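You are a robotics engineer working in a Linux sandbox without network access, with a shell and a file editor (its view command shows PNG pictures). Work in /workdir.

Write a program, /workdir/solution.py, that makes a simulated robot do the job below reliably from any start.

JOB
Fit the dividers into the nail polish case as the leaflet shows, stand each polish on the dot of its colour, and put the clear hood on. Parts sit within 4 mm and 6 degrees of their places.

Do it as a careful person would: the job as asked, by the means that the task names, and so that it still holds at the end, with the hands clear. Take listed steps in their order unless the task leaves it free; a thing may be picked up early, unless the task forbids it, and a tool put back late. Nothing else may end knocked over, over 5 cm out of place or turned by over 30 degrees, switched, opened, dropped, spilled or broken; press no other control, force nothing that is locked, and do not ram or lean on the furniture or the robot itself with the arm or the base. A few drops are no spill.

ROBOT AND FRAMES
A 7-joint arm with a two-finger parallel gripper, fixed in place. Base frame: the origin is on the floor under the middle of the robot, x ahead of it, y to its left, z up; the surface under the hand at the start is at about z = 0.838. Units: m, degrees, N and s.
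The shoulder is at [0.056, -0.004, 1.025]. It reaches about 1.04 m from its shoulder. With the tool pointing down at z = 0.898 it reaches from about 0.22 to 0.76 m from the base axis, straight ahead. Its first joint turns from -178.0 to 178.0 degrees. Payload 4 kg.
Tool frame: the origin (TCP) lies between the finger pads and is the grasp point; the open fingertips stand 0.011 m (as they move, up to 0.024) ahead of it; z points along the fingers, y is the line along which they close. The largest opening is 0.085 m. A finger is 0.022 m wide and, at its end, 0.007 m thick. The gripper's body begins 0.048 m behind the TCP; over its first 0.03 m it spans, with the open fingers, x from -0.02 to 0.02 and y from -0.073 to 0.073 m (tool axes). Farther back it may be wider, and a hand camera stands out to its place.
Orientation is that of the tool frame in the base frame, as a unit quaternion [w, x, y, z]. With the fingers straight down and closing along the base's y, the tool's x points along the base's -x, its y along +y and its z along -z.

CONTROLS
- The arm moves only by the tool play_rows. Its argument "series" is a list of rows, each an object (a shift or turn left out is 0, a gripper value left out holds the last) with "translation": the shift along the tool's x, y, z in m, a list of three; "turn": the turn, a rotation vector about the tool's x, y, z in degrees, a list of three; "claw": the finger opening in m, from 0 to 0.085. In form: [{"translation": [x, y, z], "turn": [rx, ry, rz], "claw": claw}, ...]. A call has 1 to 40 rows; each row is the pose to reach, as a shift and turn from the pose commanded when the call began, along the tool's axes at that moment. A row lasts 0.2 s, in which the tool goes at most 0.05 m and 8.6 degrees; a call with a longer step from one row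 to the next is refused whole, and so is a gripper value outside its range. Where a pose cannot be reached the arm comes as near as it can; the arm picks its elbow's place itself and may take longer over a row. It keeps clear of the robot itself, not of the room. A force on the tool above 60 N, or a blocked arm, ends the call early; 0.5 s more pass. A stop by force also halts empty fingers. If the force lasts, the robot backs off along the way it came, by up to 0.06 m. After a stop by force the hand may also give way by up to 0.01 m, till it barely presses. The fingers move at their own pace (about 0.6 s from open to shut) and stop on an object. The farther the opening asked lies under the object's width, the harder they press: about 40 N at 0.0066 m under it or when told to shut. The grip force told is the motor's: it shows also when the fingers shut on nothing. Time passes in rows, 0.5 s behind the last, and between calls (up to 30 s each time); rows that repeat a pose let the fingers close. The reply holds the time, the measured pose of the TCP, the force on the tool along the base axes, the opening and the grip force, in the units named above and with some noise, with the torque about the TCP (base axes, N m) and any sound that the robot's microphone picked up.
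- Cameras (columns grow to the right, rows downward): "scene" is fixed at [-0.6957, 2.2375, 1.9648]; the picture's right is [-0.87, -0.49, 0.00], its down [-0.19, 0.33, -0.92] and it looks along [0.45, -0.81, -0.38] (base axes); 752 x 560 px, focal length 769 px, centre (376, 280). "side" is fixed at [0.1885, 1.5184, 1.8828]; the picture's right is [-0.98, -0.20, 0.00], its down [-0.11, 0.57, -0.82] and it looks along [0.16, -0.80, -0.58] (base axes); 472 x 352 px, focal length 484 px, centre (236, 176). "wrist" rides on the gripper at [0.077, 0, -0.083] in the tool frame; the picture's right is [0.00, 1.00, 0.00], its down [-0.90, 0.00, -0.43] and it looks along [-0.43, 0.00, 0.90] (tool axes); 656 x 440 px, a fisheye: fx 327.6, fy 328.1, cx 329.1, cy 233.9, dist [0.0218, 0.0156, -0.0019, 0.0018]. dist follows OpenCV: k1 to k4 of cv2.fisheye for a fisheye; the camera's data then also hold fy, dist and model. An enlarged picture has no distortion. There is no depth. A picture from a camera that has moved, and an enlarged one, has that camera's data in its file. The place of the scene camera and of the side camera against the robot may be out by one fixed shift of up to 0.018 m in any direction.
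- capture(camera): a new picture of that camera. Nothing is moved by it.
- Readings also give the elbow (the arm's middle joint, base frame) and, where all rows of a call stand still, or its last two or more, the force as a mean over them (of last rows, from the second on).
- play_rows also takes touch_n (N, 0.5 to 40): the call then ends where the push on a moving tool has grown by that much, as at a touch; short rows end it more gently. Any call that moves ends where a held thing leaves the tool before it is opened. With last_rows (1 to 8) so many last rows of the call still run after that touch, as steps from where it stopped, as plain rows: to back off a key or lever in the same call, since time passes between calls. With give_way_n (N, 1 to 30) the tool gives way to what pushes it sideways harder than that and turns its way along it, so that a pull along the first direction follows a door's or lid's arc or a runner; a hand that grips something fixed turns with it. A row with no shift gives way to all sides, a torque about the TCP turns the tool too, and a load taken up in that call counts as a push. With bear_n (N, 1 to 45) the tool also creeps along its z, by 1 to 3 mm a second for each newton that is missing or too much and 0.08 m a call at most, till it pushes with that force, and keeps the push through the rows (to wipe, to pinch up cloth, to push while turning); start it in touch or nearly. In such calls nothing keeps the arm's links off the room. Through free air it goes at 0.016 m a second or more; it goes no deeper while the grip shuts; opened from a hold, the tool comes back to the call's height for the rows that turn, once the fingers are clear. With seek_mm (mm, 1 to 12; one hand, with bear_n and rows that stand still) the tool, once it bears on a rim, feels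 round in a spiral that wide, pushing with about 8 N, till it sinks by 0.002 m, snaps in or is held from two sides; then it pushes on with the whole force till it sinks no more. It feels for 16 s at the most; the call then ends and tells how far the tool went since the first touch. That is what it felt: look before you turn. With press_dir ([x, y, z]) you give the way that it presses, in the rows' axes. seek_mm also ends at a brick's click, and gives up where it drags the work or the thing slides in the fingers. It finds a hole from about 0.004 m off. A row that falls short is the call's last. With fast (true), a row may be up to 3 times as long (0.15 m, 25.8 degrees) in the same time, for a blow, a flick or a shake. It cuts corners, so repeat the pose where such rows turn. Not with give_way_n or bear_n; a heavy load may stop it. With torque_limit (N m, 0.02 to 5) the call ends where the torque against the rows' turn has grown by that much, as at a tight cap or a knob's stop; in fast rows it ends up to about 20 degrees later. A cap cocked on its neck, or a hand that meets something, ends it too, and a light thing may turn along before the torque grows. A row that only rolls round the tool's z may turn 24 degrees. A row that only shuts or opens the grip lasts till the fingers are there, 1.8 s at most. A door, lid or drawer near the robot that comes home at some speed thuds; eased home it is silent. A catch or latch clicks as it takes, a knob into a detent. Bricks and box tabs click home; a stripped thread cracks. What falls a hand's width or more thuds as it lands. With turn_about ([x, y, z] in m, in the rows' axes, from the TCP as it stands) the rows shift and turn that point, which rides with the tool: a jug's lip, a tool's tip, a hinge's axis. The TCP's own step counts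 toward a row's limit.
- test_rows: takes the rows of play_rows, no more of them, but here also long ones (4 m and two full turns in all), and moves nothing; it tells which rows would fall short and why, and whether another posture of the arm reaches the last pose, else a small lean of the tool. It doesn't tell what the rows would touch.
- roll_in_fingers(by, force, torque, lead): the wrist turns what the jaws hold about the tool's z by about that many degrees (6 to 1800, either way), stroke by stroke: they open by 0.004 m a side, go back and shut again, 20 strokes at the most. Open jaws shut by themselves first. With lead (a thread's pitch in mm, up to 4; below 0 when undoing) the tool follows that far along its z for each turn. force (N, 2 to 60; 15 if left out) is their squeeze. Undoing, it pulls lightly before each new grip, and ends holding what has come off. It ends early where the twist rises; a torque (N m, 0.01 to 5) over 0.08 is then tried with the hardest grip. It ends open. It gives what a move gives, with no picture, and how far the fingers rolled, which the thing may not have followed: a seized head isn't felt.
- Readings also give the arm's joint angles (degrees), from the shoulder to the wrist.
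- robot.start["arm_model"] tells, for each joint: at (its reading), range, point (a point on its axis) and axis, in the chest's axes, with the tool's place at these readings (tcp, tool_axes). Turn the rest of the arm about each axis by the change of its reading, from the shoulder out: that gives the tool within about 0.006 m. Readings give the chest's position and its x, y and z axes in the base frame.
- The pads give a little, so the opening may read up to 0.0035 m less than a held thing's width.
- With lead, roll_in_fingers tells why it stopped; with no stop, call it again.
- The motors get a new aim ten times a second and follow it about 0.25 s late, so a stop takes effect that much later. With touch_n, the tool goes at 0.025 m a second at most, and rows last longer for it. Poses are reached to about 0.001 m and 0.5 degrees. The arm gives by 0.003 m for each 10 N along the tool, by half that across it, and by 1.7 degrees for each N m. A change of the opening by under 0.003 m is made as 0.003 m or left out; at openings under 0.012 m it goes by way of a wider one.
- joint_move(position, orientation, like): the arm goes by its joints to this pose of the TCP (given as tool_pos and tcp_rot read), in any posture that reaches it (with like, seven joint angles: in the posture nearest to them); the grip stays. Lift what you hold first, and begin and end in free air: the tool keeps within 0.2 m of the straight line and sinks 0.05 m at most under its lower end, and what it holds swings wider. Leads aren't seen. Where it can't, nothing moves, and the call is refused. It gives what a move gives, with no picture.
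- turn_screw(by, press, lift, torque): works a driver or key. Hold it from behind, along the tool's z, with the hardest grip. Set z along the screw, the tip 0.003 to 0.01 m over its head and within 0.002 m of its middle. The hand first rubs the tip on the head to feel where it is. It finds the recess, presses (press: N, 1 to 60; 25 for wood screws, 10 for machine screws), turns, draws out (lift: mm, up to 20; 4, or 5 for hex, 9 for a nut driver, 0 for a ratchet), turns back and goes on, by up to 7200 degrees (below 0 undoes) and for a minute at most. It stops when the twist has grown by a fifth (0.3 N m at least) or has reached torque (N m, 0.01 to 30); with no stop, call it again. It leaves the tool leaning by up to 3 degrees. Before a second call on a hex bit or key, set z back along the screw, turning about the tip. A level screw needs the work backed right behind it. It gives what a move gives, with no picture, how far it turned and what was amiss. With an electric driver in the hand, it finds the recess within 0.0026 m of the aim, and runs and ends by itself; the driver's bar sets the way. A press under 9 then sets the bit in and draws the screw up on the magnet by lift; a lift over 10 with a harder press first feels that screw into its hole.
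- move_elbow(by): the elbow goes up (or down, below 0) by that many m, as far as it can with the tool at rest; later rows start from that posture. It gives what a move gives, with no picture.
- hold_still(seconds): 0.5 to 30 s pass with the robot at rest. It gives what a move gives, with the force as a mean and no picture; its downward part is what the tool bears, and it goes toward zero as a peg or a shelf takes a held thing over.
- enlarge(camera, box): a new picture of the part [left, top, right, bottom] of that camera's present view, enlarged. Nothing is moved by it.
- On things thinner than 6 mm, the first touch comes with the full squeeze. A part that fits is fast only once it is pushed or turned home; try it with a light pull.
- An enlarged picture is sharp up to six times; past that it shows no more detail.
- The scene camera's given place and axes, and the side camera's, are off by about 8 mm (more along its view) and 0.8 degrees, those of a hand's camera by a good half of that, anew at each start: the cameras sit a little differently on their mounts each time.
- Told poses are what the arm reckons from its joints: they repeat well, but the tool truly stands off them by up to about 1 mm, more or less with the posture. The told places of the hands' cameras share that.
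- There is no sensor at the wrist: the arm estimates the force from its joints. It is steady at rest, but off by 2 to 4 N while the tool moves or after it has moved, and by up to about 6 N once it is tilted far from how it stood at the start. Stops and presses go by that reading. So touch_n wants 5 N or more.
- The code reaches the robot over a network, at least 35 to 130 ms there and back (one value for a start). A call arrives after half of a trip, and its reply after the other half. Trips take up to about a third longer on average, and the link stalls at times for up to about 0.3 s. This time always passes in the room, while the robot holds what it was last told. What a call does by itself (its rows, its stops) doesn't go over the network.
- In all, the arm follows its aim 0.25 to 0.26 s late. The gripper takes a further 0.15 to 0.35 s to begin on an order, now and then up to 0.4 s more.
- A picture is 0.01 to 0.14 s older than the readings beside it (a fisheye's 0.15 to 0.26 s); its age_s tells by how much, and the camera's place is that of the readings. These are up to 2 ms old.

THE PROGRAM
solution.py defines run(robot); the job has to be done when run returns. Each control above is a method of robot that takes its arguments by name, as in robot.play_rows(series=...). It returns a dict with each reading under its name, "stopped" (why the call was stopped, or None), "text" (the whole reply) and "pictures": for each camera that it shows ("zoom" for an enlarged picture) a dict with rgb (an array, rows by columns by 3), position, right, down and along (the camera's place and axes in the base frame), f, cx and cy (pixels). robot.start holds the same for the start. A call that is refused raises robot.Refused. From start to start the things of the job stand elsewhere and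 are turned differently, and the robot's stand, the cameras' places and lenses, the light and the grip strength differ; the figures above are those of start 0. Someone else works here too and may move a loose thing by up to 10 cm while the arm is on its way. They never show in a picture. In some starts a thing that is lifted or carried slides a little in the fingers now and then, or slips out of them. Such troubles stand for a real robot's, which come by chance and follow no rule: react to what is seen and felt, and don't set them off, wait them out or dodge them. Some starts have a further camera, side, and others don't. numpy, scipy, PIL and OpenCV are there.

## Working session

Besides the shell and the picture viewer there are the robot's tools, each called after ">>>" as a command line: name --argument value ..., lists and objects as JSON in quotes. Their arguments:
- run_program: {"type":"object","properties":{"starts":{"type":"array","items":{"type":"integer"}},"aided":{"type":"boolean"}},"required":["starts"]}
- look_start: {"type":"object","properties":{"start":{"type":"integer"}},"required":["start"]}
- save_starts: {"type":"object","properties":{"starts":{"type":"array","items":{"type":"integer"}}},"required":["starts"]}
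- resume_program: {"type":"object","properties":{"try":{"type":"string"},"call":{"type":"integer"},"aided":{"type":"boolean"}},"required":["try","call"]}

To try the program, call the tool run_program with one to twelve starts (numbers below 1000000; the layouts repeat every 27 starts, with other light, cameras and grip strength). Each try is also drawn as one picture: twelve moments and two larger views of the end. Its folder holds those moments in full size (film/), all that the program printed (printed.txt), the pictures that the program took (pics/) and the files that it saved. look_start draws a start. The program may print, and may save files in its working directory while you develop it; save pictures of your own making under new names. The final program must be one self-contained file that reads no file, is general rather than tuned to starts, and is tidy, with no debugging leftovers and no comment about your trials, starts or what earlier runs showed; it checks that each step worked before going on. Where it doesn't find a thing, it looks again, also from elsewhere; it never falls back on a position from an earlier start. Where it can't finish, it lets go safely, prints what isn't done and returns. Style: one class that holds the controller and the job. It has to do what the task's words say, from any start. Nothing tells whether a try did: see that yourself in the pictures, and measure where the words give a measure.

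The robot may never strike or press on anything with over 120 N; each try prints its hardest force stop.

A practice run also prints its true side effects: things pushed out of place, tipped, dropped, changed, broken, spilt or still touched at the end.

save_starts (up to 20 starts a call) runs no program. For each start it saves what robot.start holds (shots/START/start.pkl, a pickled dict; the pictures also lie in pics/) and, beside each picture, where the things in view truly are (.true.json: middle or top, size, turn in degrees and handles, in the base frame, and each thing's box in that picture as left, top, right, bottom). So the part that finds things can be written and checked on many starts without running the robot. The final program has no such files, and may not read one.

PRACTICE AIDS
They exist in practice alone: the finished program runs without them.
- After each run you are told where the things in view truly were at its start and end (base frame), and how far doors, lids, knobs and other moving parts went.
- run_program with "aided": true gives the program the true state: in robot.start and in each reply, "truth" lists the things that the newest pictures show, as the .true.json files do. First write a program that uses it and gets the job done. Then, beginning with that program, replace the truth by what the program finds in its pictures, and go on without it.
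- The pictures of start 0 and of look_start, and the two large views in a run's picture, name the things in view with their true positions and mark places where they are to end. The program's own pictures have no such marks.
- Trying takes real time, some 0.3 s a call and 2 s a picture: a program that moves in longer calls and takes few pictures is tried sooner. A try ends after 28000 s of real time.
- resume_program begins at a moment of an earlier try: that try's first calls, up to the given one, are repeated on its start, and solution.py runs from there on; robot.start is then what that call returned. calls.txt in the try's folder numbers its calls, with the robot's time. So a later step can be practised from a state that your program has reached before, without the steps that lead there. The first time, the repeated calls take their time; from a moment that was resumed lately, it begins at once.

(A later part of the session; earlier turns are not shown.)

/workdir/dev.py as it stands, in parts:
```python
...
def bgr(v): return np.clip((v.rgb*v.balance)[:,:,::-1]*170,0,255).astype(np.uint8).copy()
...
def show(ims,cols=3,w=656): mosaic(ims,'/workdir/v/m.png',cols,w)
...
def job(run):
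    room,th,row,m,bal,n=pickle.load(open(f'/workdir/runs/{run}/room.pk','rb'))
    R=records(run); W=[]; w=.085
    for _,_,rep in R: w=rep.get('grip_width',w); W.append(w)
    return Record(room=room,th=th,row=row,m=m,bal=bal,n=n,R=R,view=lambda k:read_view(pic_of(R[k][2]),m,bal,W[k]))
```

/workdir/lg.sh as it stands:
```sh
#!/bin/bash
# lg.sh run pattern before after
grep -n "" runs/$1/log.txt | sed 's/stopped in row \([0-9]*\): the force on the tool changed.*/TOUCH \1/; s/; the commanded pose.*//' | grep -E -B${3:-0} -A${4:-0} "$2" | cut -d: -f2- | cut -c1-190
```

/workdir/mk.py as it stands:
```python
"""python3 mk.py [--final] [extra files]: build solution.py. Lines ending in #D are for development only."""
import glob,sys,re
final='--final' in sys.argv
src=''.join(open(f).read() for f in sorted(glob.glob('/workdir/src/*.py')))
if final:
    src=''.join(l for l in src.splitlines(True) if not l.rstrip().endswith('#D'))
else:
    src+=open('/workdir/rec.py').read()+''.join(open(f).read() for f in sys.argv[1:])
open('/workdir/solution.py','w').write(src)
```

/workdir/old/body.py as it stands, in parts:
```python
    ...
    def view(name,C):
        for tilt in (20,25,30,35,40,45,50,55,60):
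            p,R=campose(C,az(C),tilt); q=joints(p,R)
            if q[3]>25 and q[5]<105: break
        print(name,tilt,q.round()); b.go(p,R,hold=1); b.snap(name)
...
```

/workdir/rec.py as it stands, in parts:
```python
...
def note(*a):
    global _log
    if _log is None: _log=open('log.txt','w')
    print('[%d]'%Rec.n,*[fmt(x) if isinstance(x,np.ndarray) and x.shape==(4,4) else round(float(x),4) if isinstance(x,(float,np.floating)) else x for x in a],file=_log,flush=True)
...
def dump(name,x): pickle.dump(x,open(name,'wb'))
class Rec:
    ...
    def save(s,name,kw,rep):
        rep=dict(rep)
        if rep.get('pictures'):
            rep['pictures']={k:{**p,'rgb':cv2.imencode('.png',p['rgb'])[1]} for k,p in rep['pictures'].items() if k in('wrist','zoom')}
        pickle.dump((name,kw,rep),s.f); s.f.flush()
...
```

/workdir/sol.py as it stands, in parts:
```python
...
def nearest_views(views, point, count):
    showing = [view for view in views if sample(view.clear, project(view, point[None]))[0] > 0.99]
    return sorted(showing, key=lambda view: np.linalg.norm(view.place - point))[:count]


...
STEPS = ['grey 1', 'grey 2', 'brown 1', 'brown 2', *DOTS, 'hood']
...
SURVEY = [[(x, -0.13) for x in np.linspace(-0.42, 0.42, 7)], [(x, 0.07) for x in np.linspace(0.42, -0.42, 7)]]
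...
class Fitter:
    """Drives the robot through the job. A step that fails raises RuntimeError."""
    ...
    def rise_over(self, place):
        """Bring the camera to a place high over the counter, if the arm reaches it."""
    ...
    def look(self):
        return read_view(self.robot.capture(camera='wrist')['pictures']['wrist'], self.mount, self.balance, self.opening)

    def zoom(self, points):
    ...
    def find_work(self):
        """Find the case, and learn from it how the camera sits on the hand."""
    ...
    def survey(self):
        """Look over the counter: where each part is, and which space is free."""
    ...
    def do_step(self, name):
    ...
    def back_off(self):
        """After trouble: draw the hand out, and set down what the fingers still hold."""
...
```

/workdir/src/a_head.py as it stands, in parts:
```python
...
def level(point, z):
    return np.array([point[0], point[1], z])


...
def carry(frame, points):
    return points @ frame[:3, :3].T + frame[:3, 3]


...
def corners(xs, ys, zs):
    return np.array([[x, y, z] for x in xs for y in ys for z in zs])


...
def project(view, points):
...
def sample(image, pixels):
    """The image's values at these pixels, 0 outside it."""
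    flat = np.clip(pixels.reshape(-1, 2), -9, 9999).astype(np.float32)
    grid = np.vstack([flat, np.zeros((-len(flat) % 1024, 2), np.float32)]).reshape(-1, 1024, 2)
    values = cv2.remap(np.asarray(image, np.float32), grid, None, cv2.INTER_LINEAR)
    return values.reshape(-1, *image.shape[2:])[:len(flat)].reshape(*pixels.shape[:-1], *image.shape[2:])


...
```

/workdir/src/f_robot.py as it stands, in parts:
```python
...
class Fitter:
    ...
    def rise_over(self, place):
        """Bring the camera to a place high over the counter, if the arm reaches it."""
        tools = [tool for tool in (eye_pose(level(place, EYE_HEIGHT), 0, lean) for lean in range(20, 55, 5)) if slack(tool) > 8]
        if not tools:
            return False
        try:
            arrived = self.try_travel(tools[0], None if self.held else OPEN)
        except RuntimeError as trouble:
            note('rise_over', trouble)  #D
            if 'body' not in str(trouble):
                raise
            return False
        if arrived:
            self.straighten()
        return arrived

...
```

>>> run_program --starts '[78,62,58,71,67,69,73,77]' --aided true

```text
start 78: the program crashed; ended at 400 s after 196 calls; force stops 0; side effects: np blue is still touched; picture: runs/018_start78/film.png
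truly, at the start (base frame, m): nail polish case middle [0.406, 0.406, 0.861], turned -43.0 degrees; long grey divider middle [0.513, 0.307, 0.863], turned 42.0 degrees; short brown divider middle [0.563, 0.25, 0.863], turned 42.0 degrees; long grey divider middle [0.538, 0.278, 0.863], turned 42.0 degrees; short brown divider middle [0.588, 0.221, 0.863], turned 42.0 degrees; blue nail polish middle [0.174, 0.811, 0.853], turned 44.0 degrees; yellow nail polish middle [0.129, 0.527, 0.852], turned 134.0 degrees; pink nail polish middle [0.225, 0.583, 0.882], turned 56.0 degrees; teal nail polish middle [0.372, 0.562, 0.882], turned -34.0 degrees; red nail polish middle [0.269, 0.475, 0.882], turned -174.0 degrees; white nail polish middle [0.247, 0.535, 0.882], turned 167.0 degrees; purple nail polish middle [0.107, 0.66, 0.882], turned -140.0 degrees; orange nail polish middle [0.341, 0.633, 0.882], turned 48.0 degrees; green nail polish middle [0.169, 0.687, 0.882], turned 134.0 degrees; clear hood middle [0.655, 0.147, 0.898], turned -48.0 degrees; divider board middle [0.603, 0.205, 0.848], turned -48.0 degrees
truly, at the end (base frame, m): nail polish case middle [0.406, 0.406, 0.861], turned -43.0 degrees; long grey divider middle [0.419, 0.42, 0.867], turned 137.0 degrees; short brown divider middle [0.423, 0.39, 0.867], turned 47.0 degrees; long grey divider middle [0.392, 0.391, 0.867], turned 137.0 degrees; short brown divider middle [0.389, 0.422, 0.867], turned 47.0 degrees; blue nail polish middle [-0.023, 0.532, 0.943], turned -98.0 degrees; yellow nail polish middle [0.129, 0.527, 0.852], turned 134.0 degrees; pink nail polish middle [0.225, 0.583, 0.882], turned 56.0 degrees; teal nail polish middle [0.467, 0.405, 0.886], turned -122.0 degrees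; red nail polish middle [0.269, 0.475, 0.882], turned -174.0 degrees; white nail polish middle [0.247, 0.535, 0.882], turned 167.0 degrees; purple nail polish middle [0.107, 0.66, 0.882], turned -140.0 degrees; orange nail polish middle [0.341, 0.633, 0.882], turned 48.0 degrees; green nail polish middle [0.169, 0.687, 0.882], turned 134.0 degrees; clear hood middle [0.545, 0.003, 0.89], turned -48.0 degrees; nail polish leaflet middle [-0.029, 0.87, 0.964], turned -45.0 degrees
truly, parts that move: wax warmer dial turns from 0 (shut) to 180 (open) degrees: 0 at the start, 0 to 0 on the way, 0 at the end; straightener jaw turns from 0 (shut) to 8 (open) degrees: 8 at the start, 8 to 8 on the way, 8 at the end; steamer nozzle turns from 0 (shut) to 30 (open) degrees: -0 at the start, -0 to -0 on the way, -0 at the end; make-up mirror head turns from 0 (shut) to 25 (open) degrees: 0 at the start, 0 to 0 on the way, 0 at the end
Traceback (most recent call last):
  File "solution.py", line 1656, in run
    Fitter(Rec(robot)).work()
    ~~~~~~~~~~~~~~~~~~~~~~~^^
  File "solution.py", line 1609, in work
    self.assemble()
    ~~~~~~~~~~~~~^^
  File "solution.py", line 1597, in assemble
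    self.do_step(name)
    ~~~~~~~~~~~~^^^^^^
  File "solution.py", line 1570, in do_step
    self.put_in() if plan.seats else self.put_aside([plan.goal])
                                     ~~~~~~~~~~~~~~^^^^^^^^^^^^^
  File "solution.py", line 1485, in put_aside
    self.find_in_hand()
    ~~~~~~~~~~~~~~~~~^^
  File "solution.py", line 1423, in find_in_hand
    fitted, score = find_held(self.zoom(carry(frame, bounds(held.name, 0.012))), held.name, frame, held.width)
                    ~~~~~~~~~^^^^^^^^^^^^^^^^^^^^^^^^^^^^^^^^^^^^^^^^^^^^^^^^^^^^^^^^^^^^^^^^^^^^^^^^^^^^^^^^^
  File "solution.py", line 701, in find_held
    return fit([view], frame, cues, [0.8, 0.3, 4, 0.2, 1.5, 0.3], pivot)
  File "solution.py", line 462, in fit
    points, pixels, tangents, normals = edge_probe(view, frame, outline)
                                        ~~~~~~~~~~^^^^^^^^^^^^^^^^^^^^^^
  File "solution.py", line 419, in edge_probe
    seen = (sample(view.clear, pixels) > 0.99) & (np.linalg.norm(tangents, axis=1) > 0.7)
            ~~~~~~^^^^^^^^^^^^^^^^^^^^
  File "solution.py", line 161, in sample
    values = cv2.remap(np.asarray(image, np.float32), grid, None, cv2.INTER_LINEAR)
cv2.error: OpenCV(4.12.0) /io/opencv/modules/imgproc/src/imgwarp.cpp:1703: error: (-215:Assertion failed) !_map1.empty() in function 'remap'

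start 62: the program ran to its end; ended at 809 s after 388 calls; force stops 0; side effects: none; picture: runs/018_start62/film.png
truly, at the start (base frame, m): nail polish case middle [0.584, -0.093, 0.861], turned -95.0 degrees; long grey divider middle [0.528, -0.227, 0.863], turned 4.0 degrees; short brown divider middle [0.533, -0.303, 0.863], turned 4.0 degrees; long grey divider middle [0.531, -0.265, 0.863], turned 4.0 degrees; short brown divider middle [0.536, -0.341, 0.863], turned 4.0 degrees; blue nail polish middle [0.634, 0.097, 0.882], turned -160.0 degrees; yellow nail polish middle [0.589, 0.166, 0.882], turned -91.0 degrees; pink nail polish middle [0.644, 0.196, 0.882], turned -62.0 degrees; teal nail polish middle [0.703, 0.079, 0.88], turned 174.0 degrees; red nail polish middle [0.462, 0.214, 0.852], turned 86.0 degrees; white nail polish middle [0.611, 0.259, 0.882], turned -45.0 degrees; purple nail polish middle [0.527, 0.08, 0.882], turned 11.0 degrees; orange nail polish middle [0.61, 0.035, 0.882], turned -90.0 degrees; green nail polish middle [0.464, 0.293, 0.852], turned -91.0 degrees; clear hood middle [0.542, -0.441, 0.898], turned -86.0 degrees; divider board middle [0.537, -0.363, 0.848], turned -86.0 degrees
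truly, at the end (base frame, m): nail polish case middle [0.584, -0.093, 0.861], turned -95.0 degrees; long grey divider middle [0.605, -0.095, 0.867], turned -95.0 degrees; short brown divider middle [0.583, -0.116, 0.867], turned -4.0 degrees; long grey divider middle [0.565, -0.091, 0.867], turned -95.0 degrees; short brown divider middle [0.587, -0.07, 0.867], turned -5.0 degrees; blue nail polish middle [0.625, -0.096, 0.886], turned 102.0 degrees; yellow nail polish middle [0.542, -0.135, 0.886], turned -126.0 degrees; pink nail polish middle [0.589, -0.046, 0.886], turned -112.0 degrees; teal nail polish middle [0.621, -0.142, 0.886], turned -51.0 degrees; red nail polish middle [0.55, -0.043, 0.886], turned -81.0 degrees; white nail polish middle [0.585, -0.093, 0.886], turned -3.0 degrees; purple nail polish middle [0.629, -0.051, 0.886], turned 22.0 degrees; orange nail polish middle [0.545, -0.089, 0.886], turned -95.0 degrees; green nail polish middle [0.581, -0.139, 0.886], turned 142.0 degrees; clear hood middle [0.586, -0.094, 0.902], turned -95.0 degrees; straightener jaw middle [0.8, -0.171, 0.886], turned to 8.0 degrees (shut 0.0, open 8.0)
truly, parts that move: wax warmer dial turns from 0 (shut) to 180 (open) degrees: 0 at the start, 0 to 0 on the way, 0 at the end; straightener jaw turns from 0 (shut) to 8 (open) degrees: 8 at the start, 8 to 8 on the way, 8 at the end; steamer nozzle turns from 0 (shut) to 30 (open) degrees: -0 at the start, -0 to -0 on the way, -0 at the end; make-up mirror head turns from 0 (shut) to 25 (open) degrees: 0 at the start, 0 to 0 on the way, 0 at the end; nail drawer slides from 0 (shut) to 360 (open) mm: 0 at the start, 0 to 0 on the way, 0 at the end
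The case is assembled.

start 58: the program crashed; ended at 554 s after 266 calls; force stops 0; side effects: np green is still touched; picture: runs/018_start58/film.png
truly, at the start (base frame, m): nail polish case middle [0.453, 0.339, 0.861], turned -51.0 degrees; long grey divider middle [0.607, 0.292, 0.863], turned 46.0 degrees; short brown divider middle [0.662, 0.239, 0.863], turned 46.0 degrees; long grey divider middle [0.634, 0.265, 0.863], turned 46.0 degrees; short brown divider middle [0.689, 0.212, 0.863], turned 46.0 degrees; blue nail polish middle [0.215, 0.564, 0.882], turned -151.0 degrees; yellow nail polish middle [0.313, 0.602, 0.882], turned 39.0 degrees; pink nail polish middle [0.429, 0.543, 0.882], turned -154.0 degrees; teal nail polish middle [0.37, 0.58, 0.882], turned 106.0 degrees; red nail polish middle [0.303, 0.527, 0.882], turned 120.0 degrees; white nail polish middle [0.21, 0.7, 0.882], turned 66.0 degrees; purple nail polish middle [0.274, 0.48, 0.882], turned -94.0 degrees; orange nail polish middle [0.401, 0.491, 0.882], turned -11.0 degrees; green nail polish middle [0.323, 0.75, 0.852], turned 139.0 degrees; clear hood middle [0.761, 0.143, 0.898], turned -44.0 degrees; polish board middle [0.283, 0.573, 0.842], turned -45.0 degrees
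truly, at the end (base frame, m): nail polish case middle [0.453, 0.339, 0.861], turned -51.0 degrees; long grey divider middle [0.469, 0.351, 0.867], turned 129.0 degrees; short brown divider middle [0.468, 0.321, 0.867], turned 39.0 degrees; long grey divider middle [0.437, 0.327, 0.867], turned 129.0 degrees; short brown divider middle [0.438, 0.357, 0.867], turned 38.0 degrees; blue nail polish middle [0.485, 0.364, 0.886], turned 173.0 degrees; yellow nail polish middle [0.313, 0.602, 0.882], turned 39.0 degrees; pink nail polish middle [0.429, 0.543, 0.882], turned -154.0 degrees; teal nail polish middle [0.513, 0.329, 0.886], turned -53.0 degrees; red nail polish middle [0.303, 0.527, 0.882], turned 120.0 degrees; white nail polish middle [0.21, 0.7, 0.882], turned 66.0 degrees; purple nail polish middle [0.456, 0.4, 0.886], turned -115.0 degrees; orange nail polish middle [0.401, 0.491, 0.882], turned -11.0 degrees; green nail polish middle [0.095, 0.496, 0.943], turned 76.0 degrees; clear hood middle [0.562, 0.023, 0.89], turned -44.0 degrees; polish board middle [0.283, 0.573, 0.842], turned -45.0 degrees
truly, parts that move: wax warmer dial turns from 0 (shut) to 180 (open) degrees: 0 at the start, 0 to 0 on the way, 0 at the end; straightener jaw turns from 0 (shut) to 8 (open) degrees: 8 at the start, 8 to 8 on the way, 8 at the end; steamer nozzle turns from 0 (shut) to 30 (open) degrees: -0 at the start, -0 to -0 on the way, -0 at the end; make-up mirror head turns from 0 (shut) to 25 (open) degrees: 0 at the start, 0 to 0 on the way, 0 at the end; hair straightener switch slides from 0 (shut) to 10 (open) mm: 0 at the start, 0 to 0 on the way, 0 at the end; facial steamer power button slides from 0 (shut) to 2 (open) mm: -0 at the start, -0 to -0 on the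 way, -0 at the end
Trouble: the teal part slipped out of the fingers
Traceback (most recent call last):
  File "solution.py", line 1656, in run
    Fitter(Rec(robot)).work()
    ~~~~~~~~~~~~~~~~~~~~~~~^^
  File "solution.py", line 1609, in work
    self.assemble()
    ~~~~~~~~~~~~~^^
  File "solution.py", line 1597, in assemble
    self.do_step(name)
    ~~~~~~~~~~~~^^^^^^
  File "solution.py", line 1570, in do_step
    self.put_in() if plan.seats else self.put_aside([plan.goal])
                                     ~~~~~~~~~~~~~~^^^^^^^^^^^^^
  File "solution.py", line 1485, in put_aside
    self.find_in_hand()
    ~~~~~~~~~~~~~~~~~^^
  File "solution.py", line 1423, in find_in_hand
    fitted, score = find_held(self.zoom(carry(frame, bounds(held.name, 0.012))), held.name, frame, held.width)
                    ~~~~~~~~~^^^^^^^^^^^^^^^^^^^^^^^^^^^^^^^^^^^^^^^^^^^^^^^^^^^^^^^^^^^^^^^^^^^^^^^^^^^^^^^^^
  File "solution.py", line 701, in find_held
    return fit([view], frame, cues, [0.8, 0.3, 4, 0.2, 1.5, 0.3], pivot)
  File "solution.py", line 462, in fit
    points, pixels, tangents, normals = edge_probe(view, frame, outline)
                                        ~~~~~~~~~~^^^^^^^^^^^^^^^^^^^^^^
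  File "solution.py", line 419, in edge_probe
    seen = (sample(view.clear, pixels) > 0.99) & (np.linalg.norm(tangents, axis=1) > 0.7)
            ~~~~~~^^^^^^^^^^^^^^^^^^^^
  File "solution.py", line 161, in sample
    values = cv2.remap(np.asarray(image, np.float32), grid, None, cv2.INTER_LINEAR)
cv2.error: OpenCV(4.12.0) /io/opencv/modules/imgproc/src/imgwarp.cpp:1703: error: (-215:Assertion failed) !_map1.empty() in function 'remap'

start 71: the program crashed; ended at 532 s after 269 calls; force stops 0; side effects: np green is still touched; picture: runs/018_start71/film.png
truly, at the start (base frame, m): nail polish case middle [0.441, 0.36, 0.861], turned -51.0 degrees; long grey divider middle [0.537, 0.275, 0.863], turned 48.0 degrees; short brown divider middle [0.593, 0.224, 0.863], turned 48.0 degrees; long grey divider middle [0.565, 0.25, 0.863], turned 48.0 degrees; short brown divider middle [0.621, 0.199, 0.863], turned 48.0 degrees; blue nail polish middle [0.163, 0.594, 0.882], turned -167.0 degrees; yellow nail polish middle [0.297, 0.588, 0.882], turned -88.0 degrees; pink nail polish middle [0.236, 0.533, 0.882], turned 164.0 degrees; teal nail polish middle [0.33, 0.431, 0.882], turned 58.0 degrees; red nail polish middle [0.339, 0.536, 0.882], turned -18.0 degrees; white nail polish middle [0.217, 0.691, 0.882], turned 151.0 degrees; purple nail polish middle [0.256, 0.486, 0.882], turned 30.0 degrees; orange nail polish middle [0.377, 0.494, 0.882], turned 80.0 degrees; green nail polish middle [0.331, 0.694, 0.852], turned 129.0 degrees; clear hood middle [0.695, 0.132, 0.898], turned -42.0 degrees; polish board middle [0.262, 0.551, 0.842], turned -53.0 degrees
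truly, at the end (base frame, m): nail polish case middle [0.442, 0.359, 0.861], turned -52.0 degrees; long grey divider middle [0.457, 0.372, 0.867], turned 129.0 degrees; short brown divider middle [0.456, 0.341, 0.867], turned 39.0 degrees; long grey divider middle [0.426, 0.347, 0.867], turned 129.0 degrees; short brown divider middle [0.427, 0.377, 0.867], turned -142.0 degrees; blue nail polish middle [0.473, 0.384, 0.886], turned -83.0 degrees; yellow nail polish middle [0.297, 0.588, 0.882], turned -88.0 degrees; pink nail polish middle [0.236, 0.533, 0.882], turned 164.0 degrees; teal nail polish middle [0.502, 0.348, 0.886], turned -54.0 degrees; red nail polish middle [0.339, 0.536, 0.882], turned -18.0 degrees; white nail polish middle [0.217, 0.691, 0.882], turned 151.0 degrees; purple nail polish middle [0.444, 0.42, 0.886], turned 68.0 degrees; orange nail polish middle [0.377, 0.494, 0.882], turned 80.0 degrees; green nail polish middle [0.092, 0.47, 0.942], turned 70.0 degrees; clear hood middle [0.511, 0.024, 0.89], turned -42.0 degrees; polish board middle [0.262, 0.551, 0.842], turned -53.0 degrees
truly, parts that move: wax warmer dial turns from 0 (shut) to 180 (open) degrees: 0 at the start, 0 to 0 on the way, 0 at the end; straightener jaw turns from 0 (shut) to 8 (open) degrees: 8 at the start, 8 to 8 on the way, 8 at the end; steamer nozzle turns from 0 (shut) to 30 (open) degrees: -0 at the start, -0 to -0 on the way, -0 at the end; make-up mirror head turns from 0 (shut) to 25 (open) degrees: 0 at the start, 0 to 0 on the way, 0 at the end
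Traceback (most recent call last):
  File "solution.py", line 1656, in run
    Fitter(Rec(robot)).work()
    ~~~~~~~~~~~~~~~~~~~~~~~^^
  File "solution.py", line 1609, in work
    self.assemble()
    ~~~~~~~~~~~~~^^
  File "solution.py", line 1597, in assemble
    self.do_step(name)
    ~~~~~~~~~~~~^^^^^^
  File "solution.py", line 1570, in do_step
    self.put_in() if plan.seats else self.put_aside([plan.goal])
                                     ~~~~~~~~~~~~~~^^^^^^^^^^^^^
  File "solution.py", line 1485, in put_aside
    self.find_in_hand()
    ~~~~~~~~~~~~~~~~~^^
  File "solution.py", line 1423, in find_in_hand
    fitted, score = find_held(self.zoom(carry(frame, bounds(held.name, 0.012))), held.name, frame, held.width)
                    ~~~~~~~~~^^^^^^^^^^^^^^^^^^^^^^^^^^^^^^^^^^^^^^^^^^^^^^^^^^^^^^^^^^^^^^^^^^^^^^^^^^^^^^^^^
  File "solution.py", line 701, in find_held
    return fit([view], frame, cues, [0.8, 0.3, 4, 0.2, 1.5, 0.3], pivot)
  File "solution.py", line 462, in fit
    points, pixels, tangents, normals = edge_probe(view, frame, outline)
                                        ~~~~~~~~~~^^^^^^^^^^^^^^^^^^^^^^
  File "solution.py", line 419, in edge_probe
    seen = (sample(view.clear, pixels) > 0.99) & (np.linalg.norm(tangents, axis=1) > 0.7)
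            ~~~~~~^^^^^^^^^^^^^^^^^^^^
  File "solution.py", line 161, in sample
    values = cv2.remap(np.asarray(image, np.float32), grid, None, cv2.INTER_LINEAR)
cv2.error: OpenCV(4.12.0) /io/opencv/modules/imgproc/src/imgwarp.cpp:1703: error: (-215:Assertion failed) !_map1.empty() in function 'remap'

start 67: the program ran to its end; ended at 721 s after 347 calls; force stops 0; side effects: none; picture: runs/018_start67/film.png
truly, at the start (base frame, m): nail polish case middle [0.492, -0.012, 0.861], turned 6.0 degrees; long grey divider middle [0.549, -0.139, 0.863], turned -5.0 degrees; short brown divider middle [0.542, -0.214, 0.863], turned -5.0 degrees; long grey divider middle [0.545, -0.177, 0.863], turned -5.0 degrees; short brown divider middle [0.539, -0.252, 0.863], turned -5.0 degrees; blue nail polish middle [0.542, 0.208, 0.882], turned 45.0 degrees; yellow nail polish middle [0.486, 0.362, 0.882], turned -21.0 degrees; pink nail polish middle [0.536, 0.116, 0.882], turned 80.0 degrees; teal nail polish middle [0.464, 0.146, 0.882], turned -36.0 degrees; red nail polish middle [0.602, 0.239, 0.882], turned 29.0 degrees; white nail polish middle [0.575, 0.38, 0.882], turned -27.0 degrees; purple nail polish middle [0.54, 0.296, 0.882], turned -86.0 degrees; orange nail polish middle [0.612, 0.17, 0.882], turned -128.0 degrees; green nail polish middle [0.593, 0.33, 0.882], turned -86.0 degrees; clear hood middle [0.53, -0.352, 0.898], turned -95.0 degrees; steamer nozzle middle [0.646, 0.45, 1.003], turned to -0.0 degrees (shut 0.0, open 30.0)
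truly, at the end (base frame, m): nail polish case middle [0.492, -0.012, 0.861], turned 6.0 degrees; long grey divider middle [0.49, 0.008, 0.867], turned 7.0 degrees; short brown divider middle [0.515, -0.01, 0.867], turned -84.0 degrees; long grey divider middle [0.494, -0.032, 0.867], turned 6.0 degrees; short brown divider middle [0.469, -0.015, 0.867], turned -83.0 degrees; blue nail polish middle [0.488, 0.028, 0.886], turned 20.0 degrees; yellow nail polish middle [0.543, -0.047, 0.886], turned 180.0 degrees; pink nail polish middle [0.447, -0.018, 0.886], turned 11.0 degrees; teal nail polish middle [0.534, 0.033, 0.886], turned -45.0 degrees; red nail polish middle [0.452, -0.057, 0.886], turned -115.0 degrees; white nail polish middle [0.492, -0.012, 0.886], turned -36.0 degrees; purple nail polish middle [0.442, 0.023, 0.886], turned -109.0 degrees; orange nail polish middle [0.497, -0.053, 0.886], turned 103.0 degrees; green nail polish middle [0.538, -0.006, 0.886], turned -64.0 degrees; clear hood middle [0.494, -0.012, 0.902], turned 7.0 degrees; straightener jaw middle [0.75, -0.071, 0.886], turned to 8.0 degrees (shut 0.0, open 8.0)
truly, parts that move: steamer nozzle turns from 0 (shut) to 30 (open) degrees: -0 at the start, -0 to -0 on the way, -0 at the end; straightener jaw turns from 0 (shut) to 8 (open) degrees: 8 at the start, 8 to 8 on the way, 8 at the end; wax warmer dial turns from 0 (shut) to 180 (open) degrees: 0 at the start, 0 to 0 on the way, 0 at the end; make-up mirror head turns from 0 (shut) to 25 (open) degrees: 0 at the start, 0 to 0 on the way, 0 at the end
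The case is assembled.

start 69: the program ran to its end; ended at 589 s after 276 calls; force stops 0; side effects: none; picture: runs/018_start69/film.png
truly, at the start (base frame, m): nail polish case middle [0.55, 0.0, 0.861], turned -90.0 degrees; long grey divider middle [0.532, -0.15, 0.863], turned 1.0 degrees; short brown divider middle [0.533, -0.226, 0.863], turned 1.0 degrees; long grey divider middle [0.533, -0.188, 0.863], turned 1.0 degrees; short brown divider middle [0.534, -0.264, 0.863], turned 1.0 degrees; blue nail polish middle [0.404, 0.303, 0.852], turned -91.0 degrees; yellow nail polish middle [0.402, 0.153, 0.852], turned 90.0 degrees; pink nail polish middle [0.566, 0.128, 0.882], turned -110.0 degrees; teal nail polish middle [0.632, 0.138, 0.882], turned 51.0 degrees; red nail polish middle [0.568, 0.193, 0.882], turned -154.0 degrees; white nail polish middle [0.546, 0.272, 0.882], turned 72.0 degrees; purple nail polish middle [0.614, 0.378, 0.882], turned -167.0 degrees; orange nail polish middle [0.54, 0.368, 0.882], turned -92.0 degrees; green nail polish middle [0.626, 0.298, 0.882], turned 173.0 degrees; clear hood middle [0.536, -0.364, 0.898], turned -89.0 degrees; polish board middle [0.555, 0.255, 0.842], turned -90.0 degrees
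truly, at the end (base frame, m): nail polish case middle [0.55, 0.0, 0.861], turned -90.0 degrees; long grey divider middle [0.57, 0.0, 0.867], turned 90.0 degrees; short brown divider middle [0.55, -0.023, 0.867], turned 0.0 degrees; long grey divider middle [0.53, 0.0, 0.867], turned 90.0 degrees; short brown divider middle [0.571, -0.098, 0.84], turned 0.0 degrees; blue nail polish middle [0.404, 0.303, 0.852], turned -91.0 degrees; yellow nail polish middle [0.402, 0.153, 0.852], turned 90.0 degrees; pink nail polish middle [0.566, 0.128, 0.882], turned -110.0 degrees; teal nail polish middle [0.632, 0.138, 0.882], turned 51.0 degrees; red nail polish middle [0.568, 0.193, 0.882], turned -154.0 degrees; white nail polish middle [0.546, 0.272, 0.882], turned 72.0 degrees; purple nail polish middle [0.614, 0.378, 0.882], turned -167.0 degrees; orange nail polish middle [0.54, 0.368, 0.882], turned -92.0 degrees; green nail polish middle [0.626, 0.298, 0.882], turned 173.0 degrees; clear hood middle [0.325, -0.385, 0.89], turned -89.0 degrees; steamer nozzle middle [0.646, 0.45, 1.003], turned to -0.0 degrees (shut 0.0, open 30.0)
truly, parts that move: straightener jaw turns from 0 (shut) to 8 (open) degrees: 8 at the start, 8 to 8 on the way, 8 at the end; wax warmer dial turns from 0 (shut) to 180 (open) degrees: 0 at the start, 0 to 0 on the way, 0 at the end; steamer nozzle turns from 0 (shut) to 30 (open) degrees: -0 at the start, -0 to -0 on the way, -0 at the end; make-up mirror head turns from 0 (shut) to 25 (open) degrees: 0 at the start, 0 to 0 on the way, 0 at the end
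Trouble: the brown 2 part slipped out of the fingers
Trouble: the brown 2 part is not in sight
Trouble: the brown 2 part is not in sight
Trouble: the hand has no room to take the brown 2 part
Not done: brown 2, teal, blue, purple, green, white, pink, yellow, orange, red, hood

start 73: the program ran to its end; ended at 1048 s after 496 calls; force stops 0; side effects: none; picture: runs/018_start73/film.png
truly, at the start (base frame, m): nail polish case middle [0.442, 0.384, 0.861], turned -49.0 degrees; long grey divider middle [0.547, 0.292, 0.863], turned 43.0 degrees; short brown divider middle [0.599, 0.237, 0.863], turned 43.0 degrees; long grey divider middle [0.573, 0.264, 0.863], turned 43.0 degrees; short brown divider middle [0.625, 0.209, 0.863], turned 43.0 degrees; blue nail polish middle [0.306, 0.646, 0.882], turned 108.0 degrees; yellow nail polish middle [0.423, 0.542, 0.882], turned -16.0 degrees; pink nail polish middle [0.279, 0.579, 0.882], turned -133.0 degrees; teal nail polish middle [0.136, 0.609, 0.882], turned 140.0 degrees; red nail polish middle [0.197, 0.645, 0.882], turned -115.0 degrees; white nail polish middle [0.153, 0.492, 0.852], turned 138.0 degrees; purple nail polish middle [0.346, 0.534, 0.882], turned -143.0 degrees; orange nail polish middle [0.271, 0.378, 0.852], turned -49.0 degrees; green nail polish middle [0.276, 0.496, 0.882], turned 26.0 degrees; clear hood middle [0.694, 0.136, 0.898], turned -47.0 degrees; polish board middle [0.28, 0.571, 0.842], turned -44.0 degrees
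truly, at the end (base frame, m): nail polish case middle [0.442, 0.384, 0.861], turned -49.0 degrees; long grey divider middle [0.458, 0.397, 0.867], turned 131.0 degrees; short brown divider middle [0.457, 0.366, 0.867], turned 41.0 degrees; long grey divider middle [0.428, 0.37, 0.867], turned 131.0 degrees; short brown divider middle [0.427, 0.401, 0.867], turned 42.0 degrees; blue nail polish middle [0.472, 0.411, 0.886], turned 44.0 degrees; yellow nail polish middle [0.443, 0.323, 0.886], turned -110.0 degrees; pink nail polish middle [0.412, 0.419, 0.886], turned -167.0 degrees; teal nail polish middle [0.503, 0.375, 0.886], turned 152.0 degrees; red nail polish middle [0.383, 0.393, 0.886], turned -25.0 degrees; white nail polish middle [0.443, 0.384, 0.886], turned -177.0 degrees; purple nail polish middle [0.441, 0.445, 0.886], turned -131.0 degrees; orange nail polish middle [0.413, 0.357, 0.886], turned 158.0 degrees; green nail polish middle [0.473, 0.35, 0.886], turned 6.0 degrees; clear hood middle [0.442, 0.383, 0.902], turned -49.0 degrees; straightener jaw middle [0.651, 0.48, 0.886], turned to 8.0 degrees (shut 0.0, open 8.0)
truly, parts that move: wax warmer dial turns from 0 (shut) to 180 (open) degrees: 0 at the start, 0 to 0 on the way, 0 at the end; straightener jaw turns from 0 (shut) to 8 (open) degrees: 8 at the start, 8 to 8 on the way, 8 at the end; steamer nozzle turns from 0 (shut) to 30 (open) degrees: -0 at the start, -0 to -0 on the way, -0 at the end; make-up mirror head turns from 0 (shut) to 25 (open) degrees: 0 at the start, 0 to 0 on the way, 0 at the end; nail drawer slides from 0 (shut) to 360 (open) mm: 0 at the start, 0 to 0 on the way, 0 at the end
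Trouble: the hood part slipped out of the fingers
Trouble: the arm fell short
The case is assembled.

start 77: the program ran to its end; ended at 780 s after 395 calls; force stops 0; side effects: none; picture: runs/018_start77/film.png
truly, at the start (base frame, m): nail polish case middle [0.515, 0.361, 0.861], turned -41.0 degrees; long grey divider middle [0.627, 0.253, 0.863], turned 44.0 degrees; short brown divider middle [0.679, 0.198, 0.863], turned 44.0 degrees; long grey divider middle [0.653, 0.226, 0.863], turned 44.0 degrees; short brown divider middle [0.705, 0.171, 0.863], turned 44.0 degrees; blue nail polish middle [0.373, 0.49, 0.882], turned 135.0 degrees; yellow nail polish middle [0.297, 0.528, 0.882], turned 166.0 degrees; pink nail polish middle [0.351, 0.656, 0.882], turned 114.0 degrees; teal nail polish middle [0.488, 0.512, 0.882], turned 111.0 degrees; red nail polish middle [0.382, 0.419, 0.882], turned 46.0 degrees; white nail polish middle [0.267, 0.675, 0.882], turned 71.0 degrees; purple nail polish middle [0.444, 0.467, 0.882], turned -56.0 degrees; orange nail polish middle [0.366, 0.573, 0.882], turned -160.0 degrees; green nail polish middle [0.46, 0.562, 0.882], turned 96.0 degrees; clear hood middle [0.774, 0.099, 0.898], turned -46.0 degrees; divider board middle [0.72, 0.155, 0.848], turned -46.0 degrees
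truly, at the end (base frame, m): nail polish case middle [0.515, 0.361, 0.861], turned -41.0 degrees; long grey divider middle [0.529, 0.375, 0.867], turned -41.0 degrees; short brown divider middle [0.534, 0.346, 0.867], turned 49.0 degrees; long grey divider middle [0.502, 0.345, 0.867], turned -41.0 degrees; short brown divider middle [0.498, 0.375, 0.867], turned 49.0 degrees; blue nail polish middle [0.542, 0.391, 0.886], turned 124.0 degrees; yellow nail polish middle [0.524, 0.3, 0.886], turned 138.0 degrees; pink nail polish middle [0.48, 0.392, 0.886], turned 58.0 degrees; teal nail polish middle [0.576, 0.361, 0.886], turned 39.0 degrees; red nail polish middle [0.454, 0.361, 0.886], turned 35.0 degrees; white nail polish middle [0.515, 0.361, 0.886], turned 30.0 degrees; purple nail polish middle [0.506, 0.422, 0.886], turned -53.0 degrees; orange nail polish middle [0.488, 0.331, 0.886], turned -172.0 degrees; green nail polish middle [0.55, 0.331, 0.886], turned -110.0 degrees; clear hood middle [0.516, 0.361, 0.902], turned -41.0 degrees; straightener jaw middle [0.722, 0.48, 0.886], turned to 8.0 degrees (shut 0.0, open 8.0)
truly, parts that move: wax warmer dial turns from 0 (shut) to 180 (open) degrees: 0 at the start, 0 to 0 on the way, 0 at the end; straightener jaw turns from 0 (shut) to 8 (open) degrees: 8 at the start, 8 to 8 on the way, 8 at the end; steamer nozzle turns from 0 (shut) to 30 (open) degrees: -0 at the start, -0 to -0 on the way, -0 at the end; make-up mirror head turns from 0 (shut) to 25 (open) degrees: 0 at the start, 0 to 0 on the way, 0 at the end
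Trouble: the hood part slipped out of the fingers
The case is assembled.
```

```bash
cd /workdir; python3 sl.py $(cd runs; ls -d 018_*); for r in 58 69 73 77; do echo == $r; ./lg.sh 018_start$r 'LOST' 5 0; done; ./lg.sh 018_start73 'TROUBLE the arm' 6 3
```

```text
018_start58 grip 26.3 long grey@63 70:[-0.1 -0.6  2. ](lean 0,t+10) | . | . | clear hood@117 120:[-1.3  0.2  2.4](lean 20,t+6) | short brown@133 134:[-0.4 -0.6 12.9](lean 5,t+2) | teal@154 OUT at 156 t+3.2 | . | . | .
018_start62 grip 23.7 . | . | . | . | . | . | . | blue@187 190:[-0.4  0.5  3.7](lean 0,t+10) | . | . | . | . | . | . | . | clear hood@337 340:[4.6 0.7 1.3](lean 0,t+8) 370:[ 3.8 -1.1  1. ](lean 1,t+47)
018_start67 grip 41.2 . | . | . | . | . | . | . | . | . | . | . | . | . | . | .
018_start69 grip 33.4 . | . | . | . | short brown@134 OUT at 137 t+5.8
018_start71 grip 30.1 . | . | . | . | . | . | . | .
018_start73 grip 31.1 . | . | . | clear hood@124 OUT at 125 t+2.0 | . | . | . | . | . | . | . | . | . | . | . | . | .
018_start77 grip 31.3 . | . | . | . | . | . | . | . | . | . | . | . | . | . | clear hood@330 OUT at 333 t+5.8 | .
018_start78 grip 24.6 long grey@71 79:[ 0.  -2.   0.2](lean 0,t+16) | . | . | . | . | .
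== 58
[151] again teal 0.6007 0.5116 d[-0.4 -0.7 -0. ] r[ 0. -0. -0.] [370.2 580.4 846. ] yaw -0.0 tilt [ 0. -0.]
[152]    play 3 [367.8 580.4 989.7] err [-0.2 -0.5  0.1] 0.1 F [-1.9, -2.0, 0.9] w 0.0299 0.0 q [ 64  50  -7  41  15  86 111]  
[153]    play 16 [367.8 580.4 917.7] err [ 0.2  0.1 -0.9] 0.2 F [-2.4, -0.5, 0.9] w 0.0299 0.0 q [ 64  52  -7  51  16  75 108]  
[154]    play 3 [367.8 580.4 917.5] err [ 0.2  0.2 -0.4] 0.1 F [-2.3, -0.4, 1.2] w 0.0166 29.4 q [ 64  51  -7  51  16  74 108]  
[155]    play 6 [367.9 580.4 937.4] err [-0.7  0.2  0.1] 0.0 F [-2.0, -1.4, 0.2] w 0.0166 28.8 q [ 64  51  -7  49  15  78 109]  
[156] LOST teal [ 367.8  580.1 1007.7] yaw 180.0 tilt [-0.   9.8] stopped in row 6: the held thing left the tool
== 69
[133]    play 13 [ 534.6 -263.5  881.9] err [-0.   0.7 -0.4] 0.1 F [1.1, 0.2, 1.1] w 0.0177 0.1 q [-23  40   9  81  -5  59  34]  
[134]    play 3 [ 534.6 -263.3  881.8] err [-0.   0.5 -0.1] 0.1 F [1.3, 0.5, 1.1] w 0.0041 33.4 q [-23  40   9  81  -5  59  34]  
[135]    play 6 [ 534.6 -263.2  901.8] err [-0.   0.1  0.1] 0.1 F [-0.1, 1.5, -2.7] w 0.0041 33.0 q [-23  38   9  80  -5  62  34]  
[136]    play 5 [ 534.6 -263.5  956.9] err [-0.2  0.5  0.5] 0.1 F [0.5, 1.1, -2.6] w 0.0041 33.3 q [-23  35  10  74  -4  70  34]  
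[136]   route 1.0 12
[137] LOST brown 2 [558.4 -21.6 960.3] yaw 0.2 tilt [ 0.3 -0.1] stopped in row 9: the held thing left the tool
== 73
[120]    play 14 [ 692.5  136.7 1045. ] err [ 0.7  0.5 -1. ] 0.3 F [1.4, 0.2, -0.3] w 0.064 0.1 q [ 20  42  19  46 -12  83  -9]  
[121] again hood 0.8198 1.0 d[-0.7  0.9  0.1] r[ 0.  -0.   0.1] [694.9 135.6 845.3] yaw 133.3 tilt [0.1 0. ]
[122]    play 3 [ 692.3  135.6 1027.1] err [ 1.3  0.1 -0.4] 0.3 F [1.3, -0.4, 0.6] w 0.0379 0.1 q [ 22  43  21  49 -13  80  -8]  
[123]    play 16 [692.3 135.6 955.1] err [ 0.7 -0.2 -0.1] 0.1 F [1.1, -0.9, 0.9] w 0.0379 0.1 q [ 22  44  20  60 -13  68  -6]  
[124]    play 3 [692.5 135.5 955.1] err [ 0.3 -0.1 -0.5] 0.2 F [1.1, -0.6, 1.0] w 0.0237 31.5 q [ 22  44  20  60 -13  68  -6]  
[125] LOST hood [693.3 135.7 975.1] yaw -1.6 tilt [0.1 9.9] stopped in row 6: the held thing left the tool
== 77
[329]    play 16 [617.6 -30.5 946.6] err [-0.6  0.2  0.6] 0.3 F [-1.9, -1.5, 0.9] w 0.0384 0.0 q [  9  39  24  71 -15  73  28]  
[330]    play 3 [617.4 -30.5 946.8] err [-0.4  0.3 -0.1] 0.2 F [-1.2, -1.9, 1.0] w 0.0235 30.8 q [  9  39  24  71 -15  73  28]  
[331]    play 6 [617.3 -30.4 966.7] err [-0.2  0.1 -0.1] 0.2 F [-0.9, -1.0, -2.4] w 0.0235 31.4 q [  9  38  24  69 -15  76  27]  
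[332]    play 6 [ 617.6  -30.5 1036.6] err [-0.5 -0.8  0.2] 0.3 F [-0.9, -1.2, -2.2] w 0.0235 30.8 q [  8  36  24  59 -14  87  25]  
[332]   route 0.94 15
[333] LOST hood [ 616.8   91.6 1067.2] yaw 15.1 tilt [0.2 0. ] stopped in row 6: the held thing left the tool
[204]    play 8 [ 128.5  363.7 1165.7] err [-0.5 -0.4 -0.3] 0.7 F [0.8, -1.6, 0.6] w 0.0848 0.1 q [73 -6 -5 94 -2 73  2]  
[205]   inspected 0.0281 [-62.7 220.8 846. ] yaw -0.2 tilt [ 6.5 -6.8]
[205] candidate white 0.0562 [ 88.4 653.6 842.1] yaw 0.5 tilt [-4.5 -7.9]
[205]   route 1.0 11
[206]    play 12 [ -18.4  580.  1165.7] err [ 111.3 -138.3   -0.8] 12.0 F [1.3, 0.4, -0.2] w 0.0848 0.0 q [89  3  4 84 -1 73  1]  
[206] rise_over the arm fell short
[206] TROUBLE the arm fell short
[208]    play 1 [  92.9  441.7 1164.9] err [ 0.5 -0.5  0.2] 0.1 F [1.3, -0.2, 0.2] w 0.0848 0.0 q [89  3  4 85 -1 72  1]  
[208]   route 1.0 8
[209]    play 9 [  67.5  558.8 1165.7] err [ 0.5 -0.1  0.1] 0.4 F [0.6, -0.4, 0.6] w 0.0848 0.1 q [ 73  22 -27  63  13  78  -8]  
```

```bash
cd /workdir && python3 - <<'E'
p='src/a_head.py'; s=open(p).read()
a="np.zeros((-len(flat) % 1024, 2), np.float32)"
assert a in s
s=s.replace(a,"np.zeros((1024 - len(flat) % 1024, 2), np.float32)")
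open(p,'w').write(s)
p='src/f_robot.py'; s=open(p).read()
a="if 'body' not in str(trouble):"
assert a in s
s=s.replace(a,"if 'body' not in str(trouble) and 'fell short' not in str(trouble):")
open(p,'w').write(s)
E
cat > t37.py <<'E'
from dev import *
J=job('018_start69'); R=J.R
print([ (n,R[n][0]) for n in range(128,142) if R[n][0] in('capture','enlarge')])
caps=[n for n in range(138,170) if R[n][0]=='capture']
V=[J.view(n) for n in caps]
p=np.array([.571,-.098,.84]); ims=[]
for v in nearest_views(V,p,4):
    c=project(v,p[None])[0].astype(int); im=cv2.copyMakeBorder(bgr(v),150,150,150,150,0)
    ims.append(cv2.resize(im[c[1]+30:c[1]+270,c[0]+30:c[0]+270],None,fx=2.5,fy=2.5,interpolation=cv2.INTER_CUBIC))
z=[n for n in range(60,132) if R[n][0]=='enlarge']
ims+=[bgr(J.view(z[-1])),bgr(J.view(z[0]))]
show(ims,3,600)
E
python3 t37.py
```

```text
[(129, 'enlarge'), (131, 'enlarge'), (138, 'capture'), (141, 'capture')]
```

View /workdir/v/m.png

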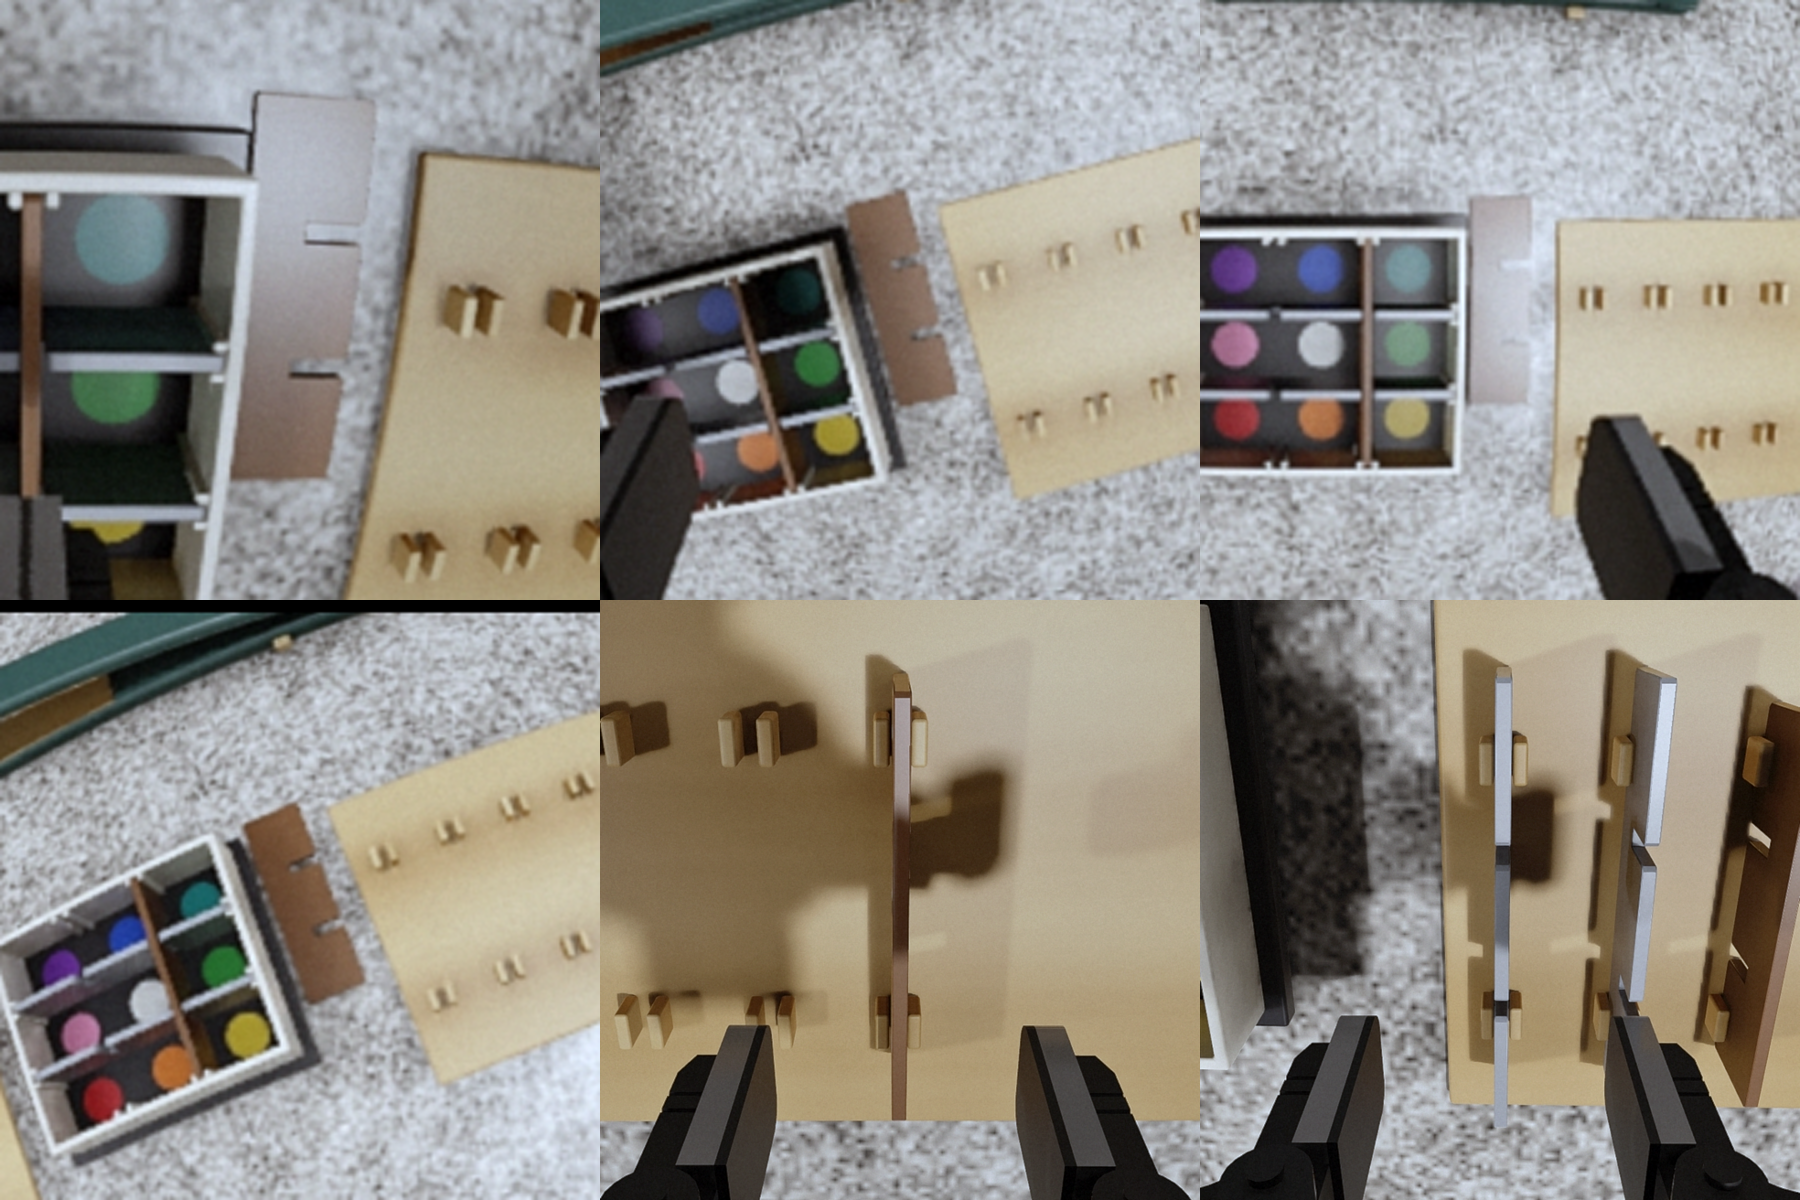

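```bash
cd /workdir
cat > drop.py <<'E'


import zlib
class DropRec(Rec):
    fuse=None
    def play_rows(s,**kw):
        rows=kw['series']; hit=s.fuse is not None and s.fuse<len(rows)
        if hit:
            rows=[dict(r) for r in rows[:s.fuse+4]]
            for r in rows[s.fuse:]: r['claw']=min(.085,s.width+.012)
            kw={**kw,'series':rows}; s.fuse=None
        elif s.fuse is not None: s.fuse-=len(rows)
        rep=s.r.play_rows(**kw); Rec.n+=1; s.save('play_rows',kw,rep)
        return {**rep,'grip_width':0.0} if hit else rep
class Dropper(Fitter):
    drops={}
    def set_fingers(self,opening):
        Fitter.set_fingers(self,opening)
        n=getattr(self,'picking',None)
        if n in self.drops and opening<self.pw:
            self.robot.fuse=self.drops.pop(n); self.robot.width=self.pw; note('FUSE',n,self.robot.fuse)
    def pick(self,plan):
        self.picking,self.pw=plan.name,plan.grasp.width
        try: return Fitter.pick(self,plan)
        finally: self.picking=None
def rng_of(robot): return np.random.default_rng(zlib.crc32(robot.start['pictures']['wrist']['rgb'].tobytes()))
E
cat > x1.py <<'E'
def run(robot):
    np.set_printoptions(suppress=True,linewidth=200)
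    rng=rng_of(robot); F=Dropper(DropRec(robot)); F.find_work(); F.survey()
    k=rng.integers(0,4); names=[STEPS[k]]+([STEPS[k+2]] if k<2 else [])
    F.drops={n:int(rng.integers(2,22)) for n in names}; spots=[]
    for n in STEPS[:4]:
        if not F.drops: break
        try: F.do_step(n)
        except RuntimeError as e:
            note('TROUBLE',e); spots.append(F.tool[:3,3]); F.back_off()
    note('SURVEY')
    for eyes in SURVEY:
        for x,y in eyes:
            if F.rise_over(carry(F.row,np.array([x,y,0.]))): F.look()
    F.rise_over(carry(F.row,np.array([.15,-.1,0.])))
    T=[t for t in F.robot.capture(camera='wrist')['truth'] if 'divider' in t['name'] and 'board' not in t['name']]
    for t in T:
        if t['tilt']>3 or min(abs(t['centre'][2]-z) for z in (.863,.867))>.002:
            note('INSPECT',t); c=level(t['centre'],.85)
            x, y, _ = carry(np.linalg.inv(F.row), c)
            for eye in carry(F.row,np.clip([[x - 0.09, y - 0.1, 0], [x + 0.09, y - 0.1, 0], [x, y + 0.03, 0]], [-0.5, -0.22, 0], [0.5, 0.07, 0])):
                if F.rise_over(eye): F.zoom(c+corners((-.085,.085),(-.085,.085),(0,.04)))
    dump('end.pk',(F.things,F.seated))
E
python3 mk.py drop.py x1.py && python3 -c "import solution"
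```

```text
(no output)
```

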